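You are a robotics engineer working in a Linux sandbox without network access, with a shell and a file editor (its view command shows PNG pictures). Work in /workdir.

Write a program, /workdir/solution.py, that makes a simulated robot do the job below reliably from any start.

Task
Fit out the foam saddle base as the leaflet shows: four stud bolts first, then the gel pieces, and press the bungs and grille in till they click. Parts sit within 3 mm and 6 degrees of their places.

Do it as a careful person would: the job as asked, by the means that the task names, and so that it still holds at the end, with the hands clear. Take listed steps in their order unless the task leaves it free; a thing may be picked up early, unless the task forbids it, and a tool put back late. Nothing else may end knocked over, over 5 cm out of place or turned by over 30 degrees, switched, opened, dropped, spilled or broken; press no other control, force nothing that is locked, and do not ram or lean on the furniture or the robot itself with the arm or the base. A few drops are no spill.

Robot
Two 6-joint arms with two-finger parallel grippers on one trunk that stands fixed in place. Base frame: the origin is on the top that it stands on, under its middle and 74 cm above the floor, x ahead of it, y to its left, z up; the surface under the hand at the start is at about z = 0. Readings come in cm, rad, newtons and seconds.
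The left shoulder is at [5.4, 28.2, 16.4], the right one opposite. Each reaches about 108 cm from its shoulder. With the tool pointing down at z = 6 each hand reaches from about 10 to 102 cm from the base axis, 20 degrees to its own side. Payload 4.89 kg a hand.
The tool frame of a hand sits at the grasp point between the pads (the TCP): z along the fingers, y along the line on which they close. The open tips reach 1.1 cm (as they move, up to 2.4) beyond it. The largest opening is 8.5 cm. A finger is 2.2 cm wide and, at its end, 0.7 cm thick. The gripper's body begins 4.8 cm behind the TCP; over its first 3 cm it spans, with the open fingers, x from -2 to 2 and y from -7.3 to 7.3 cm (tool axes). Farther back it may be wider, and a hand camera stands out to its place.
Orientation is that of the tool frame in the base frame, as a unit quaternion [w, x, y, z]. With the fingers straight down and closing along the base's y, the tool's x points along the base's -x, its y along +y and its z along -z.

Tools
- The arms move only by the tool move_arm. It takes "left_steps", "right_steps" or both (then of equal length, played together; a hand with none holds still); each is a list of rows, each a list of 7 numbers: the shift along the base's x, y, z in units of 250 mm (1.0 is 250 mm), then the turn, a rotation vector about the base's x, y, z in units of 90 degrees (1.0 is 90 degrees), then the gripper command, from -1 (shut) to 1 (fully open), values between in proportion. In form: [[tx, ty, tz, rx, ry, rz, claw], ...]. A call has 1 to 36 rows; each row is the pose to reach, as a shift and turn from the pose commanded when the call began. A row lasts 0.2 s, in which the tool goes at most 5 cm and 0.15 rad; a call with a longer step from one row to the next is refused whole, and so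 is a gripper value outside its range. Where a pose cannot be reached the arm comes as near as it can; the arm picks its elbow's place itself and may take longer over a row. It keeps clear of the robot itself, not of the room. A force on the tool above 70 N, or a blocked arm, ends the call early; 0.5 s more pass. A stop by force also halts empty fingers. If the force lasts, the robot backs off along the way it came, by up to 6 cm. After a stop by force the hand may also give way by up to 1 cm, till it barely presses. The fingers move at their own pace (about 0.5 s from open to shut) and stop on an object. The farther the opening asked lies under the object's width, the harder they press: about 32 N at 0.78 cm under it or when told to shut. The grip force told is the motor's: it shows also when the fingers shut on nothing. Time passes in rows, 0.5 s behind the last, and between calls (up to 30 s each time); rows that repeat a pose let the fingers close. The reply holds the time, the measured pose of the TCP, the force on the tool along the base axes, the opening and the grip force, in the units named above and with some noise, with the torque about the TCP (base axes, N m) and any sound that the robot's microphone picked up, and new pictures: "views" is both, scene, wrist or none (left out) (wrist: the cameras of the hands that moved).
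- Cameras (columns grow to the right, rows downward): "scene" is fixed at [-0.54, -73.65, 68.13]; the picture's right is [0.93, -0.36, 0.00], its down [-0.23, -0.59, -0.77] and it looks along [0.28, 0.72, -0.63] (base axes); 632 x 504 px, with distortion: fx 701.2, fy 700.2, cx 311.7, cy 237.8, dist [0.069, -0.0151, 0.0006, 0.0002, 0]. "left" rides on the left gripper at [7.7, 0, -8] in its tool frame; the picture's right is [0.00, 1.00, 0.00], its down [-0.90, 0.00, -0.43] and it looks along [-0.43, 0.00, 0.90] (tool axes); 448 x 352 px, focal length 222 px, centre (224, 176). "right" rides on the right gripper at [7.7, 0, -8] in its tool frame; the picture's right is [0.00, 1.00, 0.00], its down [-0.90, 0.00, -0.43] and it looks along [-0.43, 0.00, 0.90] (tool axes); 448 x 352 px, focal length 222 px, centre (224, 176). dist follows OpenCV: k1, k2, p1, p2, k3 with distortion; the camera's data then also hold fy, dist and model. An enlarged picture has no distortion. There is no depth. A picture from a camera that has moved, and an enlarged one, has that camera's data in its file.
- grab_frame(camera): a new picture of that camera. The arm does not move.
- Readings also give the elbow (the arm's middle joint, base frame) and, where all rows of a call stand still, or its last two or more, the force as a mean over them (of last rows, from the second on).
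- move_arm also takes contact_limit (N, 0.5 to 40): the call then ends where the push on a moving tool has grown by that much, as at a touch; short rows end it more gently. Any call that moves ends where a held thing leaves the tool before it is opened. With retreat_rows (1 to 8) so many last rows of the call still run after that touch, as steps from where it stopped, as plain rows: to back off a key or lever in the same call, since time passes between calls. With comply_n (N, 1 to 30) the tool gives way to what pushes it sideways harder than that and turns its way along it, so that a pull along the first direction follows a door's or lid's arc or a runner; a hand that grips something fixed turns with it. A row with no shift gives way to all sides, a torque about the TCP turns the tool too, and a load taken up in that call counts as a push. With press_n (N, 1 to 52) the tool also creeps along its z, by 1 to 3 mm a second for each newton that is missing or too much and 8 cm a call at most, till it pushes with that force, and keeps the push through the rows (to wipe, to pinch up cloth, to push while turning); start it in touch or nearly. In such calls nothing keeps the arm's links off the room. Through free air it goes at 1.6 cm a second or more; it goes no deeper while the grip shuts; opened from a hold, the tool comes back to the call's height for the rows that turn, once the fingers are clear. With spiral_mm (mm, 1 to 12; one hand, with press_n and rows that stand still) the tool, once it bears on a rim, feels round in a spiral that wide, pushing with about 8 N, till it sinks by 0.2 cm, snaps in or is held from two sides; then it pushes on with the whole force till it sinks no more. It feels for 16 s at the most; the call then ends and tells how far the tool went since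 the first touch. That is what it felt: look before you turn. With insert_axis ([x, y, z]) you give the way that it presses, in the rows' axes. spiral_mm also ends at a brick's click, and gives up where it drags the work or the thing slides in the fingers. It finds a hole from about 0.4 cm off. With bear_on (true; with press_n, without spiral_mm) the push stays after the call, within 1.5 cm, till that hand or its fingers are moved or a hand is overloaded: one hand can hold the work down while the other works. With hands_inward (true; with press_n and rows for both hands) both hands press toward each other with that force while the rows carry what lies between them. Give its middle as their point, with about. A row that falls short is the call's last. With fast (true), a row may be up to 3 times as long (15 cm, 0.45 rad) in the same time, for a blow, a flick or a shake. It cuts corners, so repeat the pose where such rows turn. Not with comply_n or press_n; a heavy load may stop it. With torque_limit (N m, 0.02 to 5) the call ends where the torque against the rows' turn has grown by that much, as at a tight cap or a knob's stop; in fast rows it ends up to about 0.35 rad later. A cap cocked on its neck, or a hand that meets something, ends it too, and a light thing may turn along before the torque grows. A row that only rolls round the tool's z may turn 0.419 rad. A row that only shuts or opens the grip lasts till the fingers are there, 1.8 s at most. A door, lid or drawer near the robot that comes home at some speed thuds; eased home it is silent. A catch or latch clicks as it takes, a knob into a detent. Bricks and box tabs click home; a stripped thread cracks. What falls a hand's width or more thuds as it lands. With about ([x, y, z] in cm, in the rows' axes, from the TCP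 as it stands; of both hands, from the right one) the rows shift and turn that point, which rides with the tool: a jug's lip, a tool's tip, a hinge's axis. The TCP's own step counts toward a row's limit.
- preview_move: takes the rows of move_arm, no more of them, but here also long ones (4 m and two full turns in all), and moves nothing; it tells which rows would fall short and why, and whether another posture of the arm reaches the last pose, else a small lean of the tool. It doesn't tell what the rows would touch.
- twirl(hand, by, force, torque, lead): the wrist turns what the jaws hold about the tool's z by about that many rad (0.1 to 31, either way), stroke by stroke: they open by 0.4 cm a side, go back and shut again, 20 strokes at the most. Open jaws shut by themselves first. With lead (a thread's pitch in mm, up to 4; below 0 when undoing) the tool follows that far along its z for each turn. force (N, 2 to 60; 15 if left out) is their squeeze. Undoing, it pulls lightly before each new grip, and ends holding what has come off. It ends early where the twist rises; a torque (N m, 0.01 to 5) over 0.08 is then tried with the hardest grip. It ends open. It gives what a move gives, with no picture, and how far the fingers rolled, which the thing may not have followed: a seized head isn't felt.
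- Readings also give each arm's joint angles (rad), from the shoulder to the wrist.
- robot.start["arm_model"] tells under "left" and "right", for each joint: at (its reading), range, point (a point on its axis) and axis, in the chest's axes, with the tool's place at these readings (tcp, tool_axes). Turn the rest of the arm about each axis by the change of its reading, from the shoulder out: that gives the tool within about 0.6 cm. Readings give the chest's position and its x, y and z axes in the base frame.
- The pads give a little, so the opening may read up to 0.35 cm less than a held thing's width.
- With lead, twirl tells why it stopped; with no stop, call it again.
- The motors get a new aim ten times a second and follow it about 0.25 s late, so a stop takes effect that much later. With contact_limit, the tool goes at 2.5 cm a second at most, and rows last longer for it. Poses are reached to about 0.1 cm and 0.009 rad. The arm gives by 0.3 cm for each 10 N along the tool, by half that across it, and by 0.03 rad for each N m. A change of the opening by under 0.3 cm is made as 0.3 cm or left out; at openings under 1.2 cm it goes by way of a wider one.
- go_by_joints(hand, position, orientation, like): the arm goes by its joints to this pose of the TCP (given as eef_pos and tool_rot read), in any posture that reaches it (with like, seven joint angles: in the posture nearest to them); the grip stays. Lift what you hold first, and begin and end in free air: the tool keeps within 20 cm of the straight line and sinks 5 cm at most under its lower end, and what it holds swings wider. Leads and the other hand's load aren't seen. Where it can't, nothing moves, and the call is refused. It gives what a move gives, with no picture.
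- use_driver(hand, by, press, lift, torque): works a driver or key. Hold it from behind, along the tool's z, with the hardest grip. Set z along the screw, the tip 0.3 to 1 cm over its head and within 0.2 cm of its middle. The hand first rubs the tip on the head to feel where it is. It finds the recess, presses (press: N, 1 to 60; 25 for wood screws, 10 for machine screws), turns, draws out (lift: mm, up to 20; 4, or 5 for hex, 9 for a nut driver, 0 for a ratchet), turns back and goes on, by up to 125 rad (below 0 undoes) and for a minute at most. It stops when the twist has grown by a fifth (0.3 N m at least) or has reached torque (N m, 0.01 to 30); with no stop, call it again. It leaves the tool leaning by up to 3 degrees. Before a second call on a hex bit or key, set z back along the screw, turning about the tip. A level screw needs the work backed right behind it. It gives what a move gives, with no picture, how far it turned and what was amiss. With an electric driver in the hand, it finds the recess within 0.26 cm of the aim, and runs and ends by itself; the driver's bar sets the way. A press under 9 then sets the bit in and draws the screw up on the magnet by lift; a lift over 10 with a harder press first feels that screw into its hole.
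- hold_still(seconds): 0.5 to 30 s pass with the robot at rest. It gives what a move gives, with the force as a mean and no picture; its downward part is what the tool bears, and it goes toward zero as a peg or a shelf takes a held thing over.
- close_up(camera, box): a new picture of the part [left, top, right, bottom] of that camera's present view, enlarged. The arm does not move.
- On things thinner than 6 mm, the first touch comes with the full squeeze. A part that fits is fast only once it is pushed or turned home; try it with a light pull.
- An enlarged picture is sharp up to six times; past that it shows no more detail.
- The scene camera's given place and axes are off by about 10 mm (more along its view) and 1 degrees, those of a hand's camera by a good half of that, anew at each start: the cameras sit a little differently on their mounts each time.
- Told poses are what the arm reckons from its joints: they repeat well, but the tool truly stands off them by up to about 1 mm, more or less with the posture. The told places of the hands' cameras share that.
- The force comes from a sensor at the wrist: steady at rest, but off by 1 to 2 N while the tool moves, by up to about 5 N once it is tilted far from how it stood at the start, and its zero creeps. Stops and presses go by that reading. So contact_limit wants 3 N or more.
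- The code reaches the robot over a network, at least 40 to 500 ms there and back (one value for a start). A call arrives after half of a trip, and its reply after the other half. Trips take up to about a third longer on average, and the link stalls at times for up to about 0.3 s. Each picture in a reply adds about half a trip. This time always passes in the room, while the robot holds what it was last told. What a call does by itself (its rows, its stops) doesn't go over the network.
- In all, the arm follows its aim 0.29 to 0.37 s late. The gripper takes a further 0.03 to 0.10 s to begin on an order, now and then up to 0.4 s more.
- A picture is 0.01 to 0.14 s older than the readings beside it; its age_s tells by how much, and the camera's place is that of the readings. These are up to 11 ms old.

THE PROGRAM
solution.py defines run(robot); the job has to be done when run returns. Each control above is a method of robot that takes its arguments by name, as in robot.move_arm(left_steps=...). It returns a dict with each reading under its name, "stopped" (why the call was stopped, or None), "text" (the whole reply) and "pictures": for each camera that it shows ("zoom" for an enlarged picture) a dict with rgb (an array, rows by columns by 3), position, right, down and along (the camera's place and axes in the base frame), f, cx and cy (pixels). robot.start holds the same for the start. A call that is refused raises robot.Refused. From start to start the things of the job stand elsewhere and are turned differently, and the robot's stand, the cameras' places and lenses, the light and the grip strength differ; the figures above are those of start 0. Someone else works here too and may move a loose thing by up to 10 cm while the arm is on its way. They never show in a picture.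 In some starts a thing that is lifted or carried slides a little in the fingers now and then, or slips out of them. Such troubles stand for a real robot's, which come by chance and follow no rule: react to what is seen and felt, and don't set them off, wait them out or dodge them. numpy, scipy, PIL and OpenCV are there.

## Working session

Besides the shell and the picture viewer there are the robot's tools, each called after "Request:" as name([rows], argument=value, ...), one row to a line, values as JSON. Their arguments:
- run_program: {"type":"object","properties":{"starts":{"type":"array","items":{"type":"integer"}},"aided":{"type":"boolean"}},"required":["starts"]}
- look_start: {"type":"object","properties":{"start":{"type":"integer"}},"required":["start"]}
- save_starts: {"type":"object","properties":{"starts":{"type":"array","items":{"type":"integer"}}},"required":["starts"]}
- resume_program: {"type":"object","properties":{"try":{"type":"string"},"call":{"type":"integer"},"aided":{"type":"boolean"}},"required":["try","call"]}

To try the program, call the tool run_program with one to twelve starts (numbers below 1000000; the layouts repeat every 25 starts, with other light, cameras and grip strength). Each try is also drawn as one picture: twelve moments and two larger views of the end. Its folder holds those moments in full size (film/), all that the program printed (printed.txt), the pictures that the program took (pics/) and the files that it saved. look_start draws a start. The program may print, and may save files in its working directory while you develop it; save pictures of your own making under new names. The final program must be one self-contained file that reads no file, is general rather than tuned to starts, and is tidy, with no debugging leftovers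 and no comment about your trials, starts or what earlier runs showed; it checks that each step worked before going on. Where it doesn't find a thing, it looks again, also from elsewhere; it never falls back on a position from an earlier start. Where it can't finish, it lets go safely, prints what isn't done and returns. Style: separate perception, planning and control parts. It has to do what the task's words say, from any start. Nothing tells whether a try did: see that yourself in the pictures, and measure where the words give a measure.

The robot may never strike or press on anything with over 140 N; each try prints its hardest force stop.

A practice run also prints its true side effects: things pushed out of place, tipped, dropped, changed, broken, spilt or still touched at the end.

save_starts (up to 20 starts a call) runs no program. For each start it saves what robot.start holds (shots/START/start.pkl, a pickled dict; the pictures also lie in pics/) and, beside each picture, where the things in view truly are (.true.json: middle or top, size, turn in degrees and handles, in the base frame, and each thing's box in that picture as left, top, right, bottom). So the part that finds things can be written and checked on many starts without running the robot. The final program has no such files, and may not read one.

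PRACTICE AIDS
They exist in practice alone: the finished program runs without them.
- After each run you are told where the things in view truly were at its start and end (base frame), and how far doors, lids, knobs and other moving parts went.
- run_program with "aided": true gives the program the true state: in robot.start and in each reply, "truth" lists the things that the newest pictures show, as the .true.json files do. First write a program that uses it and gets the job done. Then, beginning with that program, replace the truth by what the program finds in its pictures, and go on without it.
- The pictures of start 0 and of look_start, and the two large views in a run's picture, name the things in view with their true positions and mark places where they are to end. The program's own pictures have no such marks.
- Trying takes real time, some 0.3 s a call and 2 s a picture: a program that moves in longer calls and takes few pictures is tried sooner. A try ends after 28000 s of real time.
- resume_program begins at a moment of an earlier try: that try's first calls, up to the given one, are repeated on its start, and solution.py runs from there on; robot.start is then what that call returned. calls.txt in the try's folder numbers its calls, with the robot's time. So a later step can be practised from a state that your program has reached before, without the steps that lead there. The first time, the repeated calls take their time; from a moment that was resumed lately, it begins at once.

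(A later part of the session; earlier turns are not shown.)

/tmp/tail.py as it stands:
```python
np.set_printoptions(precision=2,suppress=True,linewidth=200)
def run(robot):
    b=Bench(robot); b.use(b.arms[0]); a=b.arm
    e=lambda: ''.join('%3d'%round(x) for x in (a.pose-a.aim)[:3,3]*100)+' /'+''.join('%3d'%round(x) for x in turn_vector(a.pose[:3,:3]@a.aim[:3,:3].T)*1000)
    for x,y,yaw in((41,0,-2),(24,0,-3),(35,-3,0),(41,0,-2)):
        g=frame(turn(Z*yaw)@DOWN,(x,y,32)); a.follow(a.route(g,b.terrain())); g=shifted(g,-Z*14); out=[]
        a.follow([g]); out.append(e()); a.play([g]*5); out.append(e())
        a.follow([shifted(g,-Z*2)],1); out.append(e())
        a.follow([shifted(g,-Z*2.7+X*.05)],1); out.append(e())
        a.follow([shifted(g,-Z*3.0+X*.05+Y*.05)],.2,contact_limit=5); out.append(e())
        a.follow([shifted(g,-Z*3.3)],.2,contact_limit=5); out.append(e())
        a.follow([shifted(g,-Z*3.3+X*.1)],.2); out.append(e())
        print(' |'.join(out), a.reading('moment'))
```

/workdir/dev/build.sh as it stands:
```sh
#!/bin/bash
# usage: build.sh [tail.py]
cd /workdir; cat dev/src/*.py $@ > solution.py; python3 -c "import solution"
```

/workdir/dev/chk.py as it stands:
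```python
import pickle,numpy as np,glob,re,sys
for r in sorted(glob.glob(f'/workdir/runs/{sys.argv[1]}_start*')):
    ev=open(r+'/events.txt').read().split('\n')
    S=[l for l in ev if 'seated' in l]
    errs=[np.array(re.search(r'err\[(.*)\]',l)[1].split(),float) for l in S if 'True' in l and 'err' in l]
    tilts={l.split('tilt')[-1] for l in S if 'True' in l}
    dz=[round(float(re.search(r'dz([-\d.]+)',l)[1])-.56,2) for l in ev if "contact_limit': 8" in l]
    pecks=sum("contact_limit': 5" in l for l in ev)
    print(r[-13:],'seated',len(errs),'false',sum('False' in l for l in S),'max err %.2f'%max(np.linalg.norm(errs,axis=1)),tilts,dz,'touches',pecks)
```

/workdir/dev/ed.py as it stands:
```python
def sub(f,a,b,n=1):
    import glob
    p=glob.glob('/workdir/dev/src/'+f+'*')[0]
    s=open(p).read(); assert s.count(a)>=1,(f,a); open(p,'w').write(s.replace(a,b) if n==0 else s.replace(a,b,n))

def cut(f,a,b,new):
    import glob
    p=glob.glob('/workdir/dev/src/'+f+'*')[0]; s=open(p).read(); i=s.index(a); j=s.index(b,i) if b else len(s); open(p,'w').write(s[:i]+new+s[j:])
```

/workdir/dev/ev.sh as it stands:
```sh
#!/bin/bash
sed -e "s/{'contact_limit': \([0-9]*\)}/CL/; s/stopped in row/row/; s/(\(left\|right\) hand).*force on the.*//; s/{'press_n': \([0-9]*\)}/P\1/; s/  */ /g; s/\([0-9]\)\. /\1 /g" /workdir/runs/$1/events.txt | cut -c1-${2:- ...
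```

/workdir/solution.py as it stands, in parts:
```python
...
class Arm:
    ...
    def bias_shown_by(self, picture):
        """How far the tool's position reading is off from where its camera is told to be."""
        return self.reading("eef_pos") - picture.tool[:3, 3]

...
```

Request:
run_program(starts=[1034,1035,1036,1037,1038,1039,1040,1041,1042,1043,1044,1045], aided=true)

```text
start 1034: the program ran to its end; ended at 748 s after 436 calls; force stops 0; side effects: none; picture: runs/038_start1034/film.png
truly, at the start (base frame, cm): stud bolt middle [24.5, 15.0, 3.6], turned -134.0 degrees; stud bolt middle [19.2, 24.8, 2.4], turned 171.0 degrees; stud bolt middle [30.9, 14.9, 3.6], turned -33.0 degrees; stud bolt middle [29.0, 24.0, 3.6], turned -90.0 degrees; large gel pad middle [20.0, -16.4, 2.0], turned 45.0 degrees; large gel pad middle [26.3, -35.1, 0.8], turned -165.0 degrees; slim gel strip middle [46.2, -15.0, 2.0], turned -147.0 degrees; slim gel strip middle [37.9, -32.3, 1.5], turned -44.0 degrees; orange bung middle [36.5, 17.0, 2.0], turned -90.0 degrees; orange bung middle [37.8, 24.8, 2.0], turned -139.0 degrees; vent grille middle [46.5, 14.3, 2.0], turned 92.0 degrees; gel leaflet middle [63.0, 0.0, 13.3], turned -90.0 degrees; foam saddle base middle [36.2, 0.0, 5.2], turned -90.0 degrees; yellow cloth middle [37.6, 48.2, 1.8], its own corners [[26.0, 44.4, 0.1], [35.1, 47.7, 0.1], [49.4, 57.6, 0.1], [38.7, 43.6, 5.5]], 21% lying open; gel work board middle [35.5, 0.0, 2.3], turned -90.0 degrees
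truly, at the end (base frame, cm): large gel pad middle [28.7, 5.3, 7.3], turned -91.0 degrees; large gel pad middle [28.6, -5.2, 7.3], turned -90.0 degrees; slim gel strip middle [36.3, 3.7, 7.3], turned -116.0 degrees; slim gel strip middle [36.2, -3.7, 7.3], turned 115.0 degrees; vent grille middle [31.0, 0.0, 7.3], turned 90.0 degrees
All parts are fitted.
tilts [0, 0, 0, 0, 0] clicks 3
t 747 cpu 55 pics 99 previews [12, 99]

start 1035: the program ran to its end; ended at 786 s after 444 calls; force stops 0; side effects: none; picture: runs/038_start1035/film.png
truly, at the start (base frame, cm): stud bolt middle [18.5, 9.5, 2.4], turned 2.0 degrees; stud bolt middle [29.0, 19.0, 3.6], turned -90.0 degrees; stud bolt middle [29.0, 24.0, 3.6], turned -90.0 degrees; large gel pad middle [35.4, -30.2, 2.0], turned 28.0 degrees; large gel pad middle [17.5, -21.8, 1.5], turned -141.0 degrees; slim gel strip middle [44.2, -18.5, 2.0], turned -59.0 degrees; slim gel strip middle [37.0, -22.0, 2.0], turned -102.0 degrees; orange bung middle [36.5, 17.0, 2.0], turned -90.0 degrees; orange bung middle [34.5, 26.3, 2.0], turned 4.0 degrees; vent grille middle [43.2, 15.6, 2.0], turned -108.0 degrees; gel leaflet middle [64.0, -4.2, 13.3], turned -90.0 degrees; foam saddle base middle [36.2, 0.0, 5.2], turned -90.0 degrees; gel work board middle [35.5, 0.0, 2.3], turned -90.0 degrees; yellow cloth middle [37.6, 48.2, 1.8], its own corners [[26.0, 44.4, 0.1], [35.1, 47.7, 0.1], [49.4, 57.6, 0.1], [38.7, 43.6, 5.5]], 21% lying open
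truly, at the end (base frame, cm): large gel pad middle [28.7, 5.0, 7.3], turned -91.0 degrees; large gel pad middle [28.7, -5.3, 7.3], turned -90.0 degrees; slim gel strip middle [36.4, -3.9, 7.3], turned -65.0 degrees; slim gel strip middle [36.3, 3.6, 7.3], turned -117.0 degrees; orange bung middle [46.1, -0.2, 7.3], turned 174.0 degrees; orange bung middle [41.9, -0.2, 7.3], turned -113.0 degrees; vent grille middle [31.0, -0.2, 7.3], turned -90.0 degrees
All parts are fitted.
tilts [0, 0, 0, 0, 0, 0, 0] clicks 3
t 786 cpu 58 pics 101 previews [12, 99]

start 1036: the program ran to its end; ended at 716 s after 431 calls; force stops 0; side effects: none; picture: runs/038_start1036/film.png
truly, at the start (base frame, cm): stud bolt middle [24.0, 19.0, 3.6], turned -90.0 degrees; stud bolt middle [24.0, 24.0, 3.6], turned -90.0 degrees; stud bolt middle [29.0, 19.0, 3.6], turned -90.0 degrees; stud bolt middle [29.0, 24.0, 3.6], turned -90.0 degrees; large gel pad middle [25.5, -17.0, 2.0], turned -70.0 degrees; large gel pad middle [34.4, -30.5, 2.0], turned 98.0 degrees; slim gel strip middle [48.3, -15.7, 2.0], turned -107.0 degrees; slim gel strip middle [37.0, -22.0, 2.0], turned -102.0 degrees; orange bung middle [36.5, 17.0, 2.0], turned -90.0 degrees; orange bung middle [41.6, 27.6, 2.0], turned -44.0 degrees; vent grille middle [45.0, 17.0, 2.0], turned -75.0 degrees; gel leaflet middle [63.0, 0.0, 13.3], turned -90.0 degrees; foam saddle base middle [36.2, 0.0, 5.2], turned -90.0 degrees; yellow cloth middle [37.6, 48.2, 1.8], its own corners [[26.0, 44.4, 0.1], [35.1, 47.7, 0.1], [49.4, 57.6, 0.1], [38.7, 43.6, 5.5]], 21% lying open; gel work board middle [35.5, 0.0, 2.3], turned -90.0 degrees
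truly, at the end (base frame, cm): large gel pad middle [28.7, -5.3, 7.3], turned -90.0 degrees; large gel pad middle [28.7, 5.2, 7.3], turned -90.0 degrees; slim gel strip middle [36.4, -3.7, 7.3], turned -64.0 degrees; slim gel strip middle [36.3, 3.7, 7.3], turned -115.0 degrees; orange bung middle [46.1, 0.1, 7.3], turned -18.0 degrees; orange bung middle [41.9, 0.1, 7.3], turned 22.0 degrees; vent grille middle [31.0, 0.0, 7.3], turned -89.0 degrees
All parts are fitted.
tilts [0, 0, 0, 0, 0, 0, 0] clicks 3
t 715 cpu 51 pics 99 previews [12, 98]

start 1037: the program ran to its end; ended at 750 s after 445 calls; force stops 0; side effects: none; picture: runs/038_start1037/film.png
truly, at the start (base frame, cm): stud bolt middle [24.0, 29.0, 3.6], turned -90.0 degrees; stud bolt middle [29.0, 29.0, 3.6], turned -90.0 degrees; stud bolt middle [29.0, 34.0, 3.6], turned -90.0 degrees; large gel pad middle [18.7, -6.3, 1.8], turned 129.0 degrees; large gel pad middle [29.6, -20.1, 2.0], turned 97.0 degrees; slim gel strip middle [46.0, -8.9, 2.0], turned -89.0 degrees; slim gel strip middle [38.9, -19.7, 2.0], turned 47.0 degrees; orange bung middle [36.5, 27.0, 2.0], turned -90.0 degrees; orange bung middle [43.2, 37.2, 2.0], turned 157.0 degrees; vent grille middle [45.0, 27.0, 2.0], turned -75.0 degrees; gel leaflet middle [63.0, 10.0, 13.3], turned -90.0 degrees; foam saddle base middle [36.2, 10.0, 5.2], turned -90.0 degrees; yellow cloth middle [37.6, 58.2, 1.8], its own corners [[26.0, 54.4, 0.1], [35.1, 57.7, 0.1], [49.4, 67.6, 0.1], [38.7, 53.6, 5.5]], 21% lying open; gel work board middle [35.5, 10.0, 2.3], turned -90.0 degrees
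truly, at the end (base frame, cm): stud bolt middle [27.8, 4.7, 4.0], turned -119.0 degrees; stud bolt middle [46.1, 10.0, 4.0], turned -10.0 degrees; large gel pad middle [28.7, 4.7, 7.3], turned -89.0 degrees; large gel pad middle [28.7, 15.1, 7.3], turned -89.0 degrees; slim gel strip middle [36.3, 13.7, 7.3], turned -116.0 degrees; slim gel strip middle [36.3, 6.3, 7.3], turned 116.0 degrees; orange bung middle [46.1, 10.1, 7.3], turned -9.0 degrees; orange bung middle [41.9, 10.0, 7.3], turned -129.0 degrees; vent grille middle [31.0, 9.9, 7.3], turned -90.0 degrees
left slim gel strip: the part is no longer where it was; looking again
All parts are fitted.
tilts [0, 0, 0, 0, 0, 0, 0, 0, 0] clicks 3
t 750 cpu 54 pics 105 previews [6, 104]

start 1038: the program ran to its end; ended at 1135 s after 628 calls; force stops 0; side effects: none; picture: runs/038_start1038/film.png
truly, at the start (base frame, cm): stud bolt middle [24.0, 19.0, 3.6], turned -90.0 degrees; stud bolt middle [19.2, 23.5, 1.4], turned -95.0 degrees; stud bolt middle [29.0, 19.0, 3.6], turned -90.0 degrees; stud bolt middle [29.0, 24.0, 3.6], turned -90.0 degrees; large gel pad middle [25.5, -17.0, 2.0], turned -70.0 degrees; large gel pad middle [29.3, -31.7, 1.8], turned -78.0 degrees; slim gel strip middle [42.1, -16.2, 2.0], turned -156.0 degrees; slim gel strip middle [37.0, -22.0, 2.0], turned -102.0 degrees; orange bung middle [36.5, 17.0, 2.0], turned -90.0 degrees; orange bung middle [47.8, 27.5, 2.0], turned 97.0 degrees; vent grille middle [40.9, 18.5, 2.0], turned -173.0 degrees; gel leaflet middle [63.3, 11.4, 13.3], turned -91.0 degrees; foam saddle base middle [36.2, 0.0, 5.2], turned -90.0 degrees; gel work board middle [35.5, 0.0, 2.3], turned -90.0 degrees; yellow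 cloth middle [37.6, 48.2, 1.8], its own corners [[26.0, 44.4, 0.1], [35.1, 47.7, 0.1], [49.4, 57.7, 0.1], [38.6, 43.6, 5.5]], 21% lying open
truly, at the end (base frame, cm): large gel pad middle [28.7, 5.2, 7.3], turned -90.0 degrees; large gel pad middle [28.6, -5.2, 7.3], turned -90.0 degrees; slim gel strip middle [36.3, -3.8, 7.3], turned -64.0 degrees; slim gel strip middle [36.3, 3.7, 7.3], turned -116.0 degrees; orange bung middle [46.1, -0.1, 7.3], turned 164.0 degrees; orange bung middle [41.9, -0.1, 7.3], turned -25.0 degrees; vent grille middle [31.0, 0.0, 7.3], turned -90.0 degrees
rear nose stud bolt: the part slipped out of the fingers; looking again
All parts are fitted.
tilts [0, 0, 0, 0, 0, 0, 0] clicks 3
t 1134 cpu 275 pics 151 previews [12, 150]

start 1039: the program ran to its end; ended at 806 s after 434 calls; force stops 0; side effects: none; picture: runs/038_start1039/film.png
truly, at the start (base frame, cm): stud bolt middle [24.7, 18.8, 3.6], turned -62.0 degrees; stud bolt middle [19.7, 30.0, 3.6], turned 161.0 degrees; stud bolt middle [29.0, 24.0, 3.6], turned -90.0 degrees; stud bolt middle [29.0, 29.0, 3.6], turned -90.0 degrees; large gel pad middle [17.1, -11.8, 1.5], turned -154.0 degrees; large gel pad middle [26.6, -25.5, 2.0], turned 4.0 degrees; slim gel strip middle [47.7, -14.5, 2.0], turned -19.0 degrees; slim gel strip middle [36.4, -18.6, 2.0], turned -172.0 degrees; orange bung middle [41.4, 22.4, 2.0], turned 139.0 degrees; orange bung middle [42.0, 34.2, 2.0], turned 55.0 degrees; vent grille middle [47.7, 21.5, 2.0], turned -96.0 degrees; gel leaflet middle [63.1, 8.1, 13.3], turned -90.0 degrees; foam saddle base middle [36.2, 5.0, 5.2], turned -90.0 degrees; gel work board middle [35.5, 5.0, 2.3], turned -90.0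 degrees; yellow cloth middle [37.6, 53.2, 1.8], its own corners [[26.0, 49.4, 0.1], [35.1, 52.7, 0.1], [49.4, 62.6, 0.1], [38.7, 48.6, 5.5]], 21% lying open
truly, at the end (base frame, cm): large gel pad middle [28.7, -0.2, 7.3], turned -90.0 degrees; large gel pad middle [28.7, 10.1, 7.3], turned -90.0 degrees; slim gel strip middle [36.3, 1.3, 7.3], turned 116.0 degrees; slim gel strip middle [36.3, 8.7, 7.3], turned -116.0 degrees; orange bung middle [46.1, 4.9, 7.3], turned 32.0 degrees; orange bung middle [41.9, 4.9, 7.3], turned -75.0 degrees; vent grille middle [31.0, 4.9, 7.3], turned -90.0 degrees
All parts are fitted.
tilts [0, 0, 0, 0, 0, 0, 0] clicks 3
t 805 cpu 48 pics 99 previews [9, 99]

start 1040: the program ran to its end; ended at 727 s after 446 calls; force stops 0; side effects: none; picture: runs/038_start1040/film.png
truly, at the start (base frame, cm): stud bolt middle [24.0, 19.0, 3.6], turned -90.0 degrees; stud bolt middle [15.1, 25.3, 2.4], turned -21.0 degrees; stud bolt middle [29.0, 19.0, 3.6], turned -90.0 degrees; stud bolt middle [29.0, 24.0, 3.6], turned -90.0 degrees; large gel pad middle [28.1, -26.8, 2.0], turned 78.0 degrees; slim gel strip middle [46.8, -18.2, 2.0], turned 54.0 degrees; slim gel strip middle [37.0, -22.0, 2.0], turned -102.0 degrees; orange bung middle [38.8, 16.9, 2.0], turned 167.0 degrees; orange bung middle [34.5, 23.0, 2.0], turned -3.0 degrees; vent grille middle [45.0, 17.0, 2.0], turned -75.0 degrees; gel leaflet middle [63.9, -3.7, 13.3], turned -90.0 degrees; foam saddle base middle [36.2, 0.0, 5.2], turned -90.0 degrees; gel work board middle [35.5, 0.0, 2.3], turned -90.0 degrees; yellow cloth middle [37.6, 48.2, 1.8], its own corners [[26.0, 44.4, 0.1], [35.1, 47.7, 0.1], [49.4, 57.6, 0.1], [38.7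, 43.6, 5.5]], 21% lying open
truly, at the end (base frame, cm): large gel pad middle [28.6, -5.3, 7.3], turned -89.0 degrees; large gel pad middle [28.6, 5.2, 7.3], turned -90.0 degrees; slim gel strip middle [36.3, -3.7, 7.3], turned 115.0 degrees; slim gel strip middle [36.3, 3.7, 7.3], turned -116.0 degrees; orange bung middle [46.0, 0.0, 7.3], turned -107.0 degrees; orange bung middle [41.8, 0.0, 7.3], turned 105.0 degrees; vent grille middle [30.9, -0.1, 7.3], turned -90.0 degrees
All parts are fitted.
tilts [0, 0, 0, 0, 0, 0, 0, 0] clicks 3
t 727 cpu 59 pics 101 previews [12, 98]

start 1041: the program ran to its end; ended at 780 s after 459 calls; force stops 0; side effects: none; picture: runs/038_start1041/film.png
truly, at the start (base frame, cm): stud bolt middle [24.0, 19.0, 3.6], turned -90.0 degrees; stud bolt middle [16.6, 21.5, 2.4], turned 34.0 degrees; stud bolt middle [29.0, 19.0, 3.6], turned -90.0 degrees; stud bolt middle [29.0, 24.0, 3.6], turned -90.0 degrees; large gel pad middle [21.9, -17.0, 2.0], turned 7.0 degrees; large gel pad middle [16.7, -29.1, 1.5], turned 88.0 degrees; slim gel strip middle [46.4, -14.7, 2.0], turned 135.0 degrees; slim gel strip middle [37.0, -22.0, 2.0], turned -102.0 degrees; orange bung middle [36.5, 17.0, 2.0], turned -90.0 degrees; orange bung middle [33.6, 21.7, 2.0], turned -65.0 degrees; vent grille middle [47.5, 13.7, 2.0], turned -97.0 degrees; gel leaflet middle [63.0, 1.5, 13.3], turned -90.0 degrees; yellow cloth middle [37.6, 48.2, 1.8], its own corners [[26.0, 44.4, 0.1], [35.1, 47.7, 0.1], [49.4, 57.6, 0.1], [38.7, 43.6, 5.5]], 21% lying open; foam saddle base middle [36.2, 0.0, 5.2], turned -90.0 degrees; gel work board middle [35.5, 0.0, 2.3], turned -90.0 degrees
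truly, at the end (base frame, cm): large gel pad middle [28.7, 5.3, 7.3], turned -89.0 degrees; large gel pad middle [28.7, -5.1, 7.3], turned -90.0 degrees; slim gel strip middle [36.3, -3.7, 7.3], turned 116.0 degrees; slim gel strip middle [36.3, 3.7, 7.3], turned -116.0 degrees; orange bung middle [46.1, -0.1, 7.3], turned 169.0 degrees; orange bung middle [41.9, -0.1, 7.3], turned 167.0 degrees; vent grille middle [31.0, 0.0, 7.3], turned -90.0 degrees
right large gel pad: the part slipped out of the fingers; looking again
All parts are fitted.
tilts [0, 0, 0, 0, 0, 0, 0] clicks 3
t 780 cpu 58 pics 105 previews [12, 105]

start 1042: the program ran to its end; ended at 841 s after 489 calls; force stops 0; side effects: none; picture: runs/038_start1042/film.png
truly, at the start (base frame, cm): stud bolt middle [20.1, 21.4, 3.6], turned -33.0 degrees; stud bolt middle [29.3, 15.5, 3.6], turned 164.0 degrees; stud bolt middle [29.0, 24.0, 3.6], turned -90.0 degrees; large gel pad middle [16.7, -9.3, 1.4], turned -56.0 degrees; large gel pad middle [25.6, -30.3, 2.0], turned -29.0 degrees; slim gel strip middle [38.0, -16.6, 2.0], turned -170.0 degrees; slim gel strip middle [37.0, -33.6, 1.0], turned -70.0 degrees; orange bung middle [36.5, 17.0, 2.0], turned -90.0 degrees; orange bung middle [38.7, 23.8, 2.0], turned -161.0 degrees; vent grille middle [45.0, 17.0, 2.0], turned -75.0 degrees; gel leaflet middle [63.0, 0.0, 13.3], turned -90.0 degrees; foam saddle base middle [36.2, 0.0, 5.2], turned -90.0 degrees; gel work board middle [35.5, 0.0, 2.3], turned -90.0 degrees; yellow cloth middle [37.6, 48.2, 1.8], its own corners [[26.0, 44.4, 0.1], [35.1, 47.7, 0.1], [49.4, 57.6, 0.1], [38.7, 43.6, 5.5]], 21% lying open
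truly, at the end (base frame, cm): large gel pad middle [28.6, 5.1, 7.3], turned -89.0 degrees; large gel pad middle [28.7, -5.3, 7.3], turned -90.0 degrees; slim gel strip middle [36.2, 3.6, 7.3], turned -116.0 degrees; slim gel strip middle [36.3, -3.7, 7.3], turned 116.0 degrees; orange bung middle [46.1, 0.0, 7.3], turned -22.0 degrees; orange bung middle [41.9, 0.0, 7.3], turned -102.0 degrees; vent grille middle [31.0, -0.1, 7.3], turned -90.0 degrees
right large gel pad: the part is no longer where it was; looking again
All parts are fitted.
tilts [0, 0, 0, 0, 0, 0, 0] clicks 3
t 841 cpu 56 pics 114 previews [12, 115]

start 1043: the program ran to its end; ended at 703 s after 433 calls; force stops 0; side effects: none; picture: runs/038_start1043/film.png
truly, at the start (base frame, cm): stud bolt middle [19.0, 14.0, 3.6], turned -90.0 degrees; stud bolt middle [16.2, 20.5, 3.6], turned -26.0 degrees; stud bolt middle [24.0, 14.0, 3.6], turned -90.0 degrees; stud bolt middle [24.0, 19.0, 3.6], turned -90.0 degrees; large gel pad middle [23.8, -23.6, 2.0], turned -169.0 degrees; large gel pad middle [10.2, -29.2, 0.8], turned -169.0 degrees; slim gel strip middle [35.3, -20.1, 2.0], turned 151.0 degrees; slim gel strip middle [31.0, -37.8, 1.5], turned -17.0 degrees; orange bung middle [31.5, 12.0, 2.0], turned -90.0 degrees; orange bung middle [34.1, 22.2, 2.0], turned -65.0 degrees; vent grille middle [44.0, 10.4, 2.0], turned -160.0 degrees; gel leaflet middle [58.0, 1.2, 13.3], turned -90.0 degrees; foam saddle base middle [31.2, -5.0, 5.2], turned -90.0 degrees
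truly, at the end (base frame, cm): large gel pad middle [23.8, 0.2, 7.3], turned -90.0 degrees; large gel pad middle [23.7, -10.2, 7.3], turned -91.0 degrees; slim gel strip middle [31.3, -1.4, 7.3], turned -116.0 degrees; slim gel strip middle [31.3, -8.8, 7.3], turned 115.0 degrees; orange bung middle [36.9, -5.1, 7.3], turned 164.0 degrees; orange bung middle [41.1, -5.1, 7.3], turned 167.0 degrees; vent grille middle [26.0, -5.0, 7.3], turned -90.0 degrees
All parts are fitted.
tilts [0, 0, 0, 0, 0, 0, 0] clicks 3
t 703 cpu 52 pics 99 previews [9, 99]

start 1044: the program ran to its end; ended at 693 s after 434 calls; force stops 0; side effects: none; picture: runs/038_start1044/film.png
truly, at the start (base frame, cm): stud bolt middle [17.6, 15.0, 2.4], turned 68.0 degrees; stud bolt middle [16.8, 25.8, 2.4], turned 46.0 degrees; stud bolt middle [29.0, 19.0, 3.6], turned -90.0 degrees; stud bolt middle [29.0, 24.0, 3.6], turned -90.0 degrees; large gel pad middle [16.7, -11.9, 1.5], turned -69.0 degrees; large gel pad middle [22.3, -28.1, 2.0], turned -154.0 degrees; slim gel strip middle [40.9, -14.7, 2.0], turned 3.0 degrees; slim gel strip middle [37.9, -28.0, 2.0], turned 125.0 degrees; orange bung middle [38.4, 14.0, 2.0], turned -66.0 degrees; orange bung middle [39.0, 24.5, 2.0], turned -36.0 degrees; vent grille middle [47.2, 15.7, 2.0], turned 43.0 degrees; gel leaflet middle [63.1, -0.4, 13.3], turned -89.0 degrees; foam saddle base middle [36.2, 0.0, 5.2], turned -90.0 degrees; yellow cloth middle [37.6, 48.2, 1.8], its own corners [[26.0, 44.4, 0.1], [35.1, 47.7, 0.1], [49.4, 57.6, 0.1], [38.7, 43.6, 5.5]], 21% lying open; gel work board middle [35.5, 0.0, 2.3], turned -90.0 degrees
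truly, at the end (base frame, cm): large gel pad middle [28.7, 5.2, 7.3], turned -91.0 degrees; large gel pad middle [28.6, -5.1, 7.3], turned -91.0 degrees; slim gel strip middle [36.3, 3.7, 7.3], turned 63.0 degrees; slim gel strip middle [36.2, -3.7, 7.3], turned -65.0 degrees; orange bung middle [41.8, -0.1, 7.3], turned 152.0 degrees; orange bung middle [46.0, -0.1, 7.3], turned -151.0 degrees; vent grille middle [30.9, 0.0, 7.3], turned 89.0 degrees
All parts are fitted.
tilts [0, 0, 0, 0, 0, 0, 0, 0] clicks 3
t 693 cpu 109 pics 99 previews [12, 99]

start 1045: the program ran to its end; ended at 765 s after 480 calls; force stops 0; side effects: none; picture: runs/038_start1045/film.png
truly, at the start (base frame, cm): stud bolt middle [24.0, 19.0, 3.6], turned -90.0 degrees; stud bolt middle [24.0, 24.0, 3.6], turned -90.0 degrees; stud bolt middle [30.2, 14.2, 3.6], turned -97.0 degrees; stud bolt middle [29.0, 24.0, 3.6], turned -90.0 degrees; large gel pad middle [14.3, -11.1, 0.8], turned -165.0 degrees; large gel pad middle [20.5, -29.2, 2.0], turned 36.0 degrees; slim gel strip middle [38.3, -18.2, 2.0], turned 31.0 degrees; slim gel strip middle [38.3, -25.8, 2.0], turned 42.0 degrees; orange bung middle [36.5, 17.0, 2.0], turned -90.0 degrees; orange bung middle [39.7, 22.1, 2.0], turned -4.0 degrees; vent grille middle [45.6, 15.4, 2.0], turned 63.0 degrees; gel leaflet middle [63.0, 1.1, 13.3], turned -91.0 degrees; foam saddle base middle [36.2, 0.0, 5.2], turned -90.0 degrees; gel work board middle [35.5, 0.0, 2.3], turned -90.0 degrees; yellow cloth middle [37.6, 48.2, 1.8], its own corners [[26.0, 44.4, 0.1], [35.1, 47.7, 0.1], [49.4, 57.6, 0.1], [38.7, 43.6, 5.5]], 21% lying open
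truly, at the end (base frame, cm): large gel pad middle [28.7, 5.2, 7.3], turned -90.0 degrees; large gel pad middle [28.7, -5.2, 7.3], turned -90.0 degrees; slim gel strip middle [36.4, -3.8, 7.3], turned 116.0 degrees; slim gel strip middle [36.3, 3.6, 7.3], turned 64.0 degrees; orange bung middle [46.1, -0.1, 7.3], turned 170.0 degrees; orange bung middle [41.9, -0.1, 7.3], turned -113.0 degrees; vent grille middle [31.0, 0.0, 7.3], turned 90.0 degrees
right large gel pad: the part slipped out of the fingers; looking again
vent grille: the part slipped out of the fingers; looking again
All parts are fitted.
tilts [0, 0, 0, 0, 0, 0, 0] clicks 3
t 765 cpu 63 pics 111 previews [12, 113]
```

```bash
cd /workdir; python3 dev/chk.py 038
```

```text
038_start1034 seated 18 false 0 max err 0.16 {'0'} [-0.02, 0.01, -0.01, -0.01] touches 2
038_start1035 seated 18 false 0 max err 0.21 {'0'} [0.01, -0.04, -0.05, -0.03] touches 5
038_start1036 seated 18 false 0 max err 0.22 {'0'} [0.03, 0.01, -0.01, 0.02] touches 4
038_start1037 seated 18 false 0 max err 0.16 {'0'} [-0.05, -0.05, -0.03, -0.05] touches 3
038_start1038 seated 18 false 0 max err 0.20 {'0'} [-0.01, -0.03, -0.06, 0.0] touches 8
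038_start1039 seated 18 false 0 max err 0.15 {'0'} [-0.12, -0.1, -0.1, -0.09] touches 3
038_start1040 seated 18 false 0 max err 0.17 {'0'} [0.0, 0.02, -0.03, 0.01] touches 8
038_start1041 seated 18 false 0 max err 0.16 {'0'} [-0.04, -0.06, -0.05, -0.06] touches 2
038_start1042 seated 18 false 0 max err 0.20 {'0'} [-0.04, -0.08, -0.06, -0.03] touches 2
038_start1043 seated 18 false 0 max err 0.14 {'0'} [-0.05, -0.06, 0.0, 0.01] touches 3
038_start1044 seated 18 false 0 max err 0.17 {'0'} [-0.07, -0.04, -0.07, -0.06] touches 2
038_start1045 seated 18 false 0 max err 0.18 {'0'} [-0.04, -0.05, -0.04, 0.0] touches 2
```

```bash
cd /workdir; dev/ev.sh 038_start1038 150 | sed -n '/== rear nose/,/== left large/p'
```

```text
 292.9 43 == rear nose stud bolt
 292.9 43 -- call 176
 314.5 47 examine right [19.2 23.6 1.4] tilt 104 q0.61 err[-0.04 0.08 -0.01] tilt105
 334.1 48 pick w1.76 lean13 cost10.56 TURN
 336.7 49 held q0.73 [0.09 0.01 0.01] [-0.1 -0.6 -0.4] err[-0.16 0.06 0.07] tilt104
 350.9 49 set down [ 45.8 -25 1.9] 81
 361.6 52 stock [('bolt', 46, -25, 2, 83, 0.55), ('trip', 42, -16, 2, 0, 0.86), ('trip', 37, -22, 2, 3, 0.71)]
 361.6 52 -- call 210
 414.8 56 examine left [ 46 -25 1.8] tilt 82 q0.62 err[ 0.08 0.08 -0.02] tilt81
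 427.0 57 pick w1.76 lean37 cost3.35 
 431.5 57 !! play the part slipped out of the fingers
 442.2 60 stock [('bolt', 43, -24, 2, 81, 0.58), ('trip', 37, -22, 2, 5, 0.76), ('trip', 42, -16, 2, 5, 0.63)]
 442.2 60 -- call 244
 466.0 64 examine left [ 42.7 -24.1 1.8] tilt 82 q0.59 err[0.02 0.08 0.04] tilt81
 478.2 65 pick w1.76 lean7 cost10.79 TURN
 480.7 66 held q0.52 [-0.03 -0.02 0.01] [ 0.1 0.4 -0.5] err[ 0.01 0.08 -0.05] tilt81
 492.5 66 set down [ 24.9 -24.9 1.8] 81
 503.1 69 stock [('bolt', 25, -25, 2, 80, 0.5), (' pad', 29, -32, 2, 24, 0.86), (' pad', 26, -17, 2, 1, 0.61)]
 503.1 69 -- call 277
 528.7 73 examine left [ 24.8 -25 1.8] tilt 81 q0.63 err[0.05 0.11 0.03] tilt81
 539.8 74 pick w1.76 lean27 cost7.37 TURN
 542.3 75 held q0.73 [ 0.01 0 -0.05] [ 0.2 21.7 0.3] err[-0.22 0.04 -0.68] tilt81
 555.4 75 set down [ 24.9 -24.9 3.6] 0
 623.6 89 stock [('bolt', 24, -25, 2, 83, 0.61), (' pad', 29, -32, 2, 24, 0.83), (' pad', 26, -17, 2, 0, 0.7), ('trip', 37, -22, 2, 3, 0.75), ('trip',
 623.6 89 -- call 347
 687.2 93 examine left [ 23.8 -24.6 1.8] tilt 82 q0.64 err[0.04 0.06 0.02] tilt81
 699.4 94 pick w1.76 lean45 cost1.78 
 708.9 95 held q0.68 [-0.06 -0.02 -0.01] [0.2 0 0 ] err[0.07 0.09 0.04] tilt35
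 725.1 97 seated True err[ 0.03 0.19 -0.05] tilt0
 725.1 97 == left large gel pad
```

```bash
cd /workdir/dev; python3 - <<'E'
from ed import sub,cut
sub('40','''        self.camera.rise, self.bias = self.bias_shown_by(self.lens) * [Z, X + Y]
''','''        bias = self.bias_shown_by(self.lens)
        self.camera.rise, self.bias = bias * (0, 0, 1), bias * (1, 1, 0)
''')
E
./build.sh; cd ..; wc -l solution.py; awk 'length>100{print FILENAME": "FNR": "length}' solution.py; grep -n -i -E "truth|pickle|open\(|debug|trial|start [0-9]|run [0-9]|TODO|imwrite|print\(" solution.py; python3 -m pyflakes solution.py 2>&1 | head; python3 - <<'E'
import ast,re
s=open('/workdir/solution.py').read(); t=ast.parse(s)
names=[n.name for n in ast.walk(t) if isinstance(n,(ast.FunctionDef,ast.ClassDef))]+[x.id for n in t.body if isinstance(n,ast.Assign) for x in ast.walk(n.targets[0]) if isinstance(x,ast.Name)]
print([n for n in set(names) if len(re.findall(r'\b'+n+r'\b',s))<2])
E
md5sum solution.py; cp solution.py dev/final_candidate.py
```

```text
2110 solution.py
667:def footprint(picture, pixels, z):
683:            middle, yaw, length, width = footprint(picture, pixels, SADDLE_TOP)
829:    middle, yaw, length, width = footprint(picture, pixels, z)
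2078:            print(f"{self.seat.name}: {trouble}; looking again")
2105:        print("All parts are fitted.")
2108:        print(f"Stopped: {trouble}.  Not done: {', '.join(undone)}.")
python3.13: No module named pyflakes
['run']
7849638c2d80287b95309ef22aea9d19  solution.py
```

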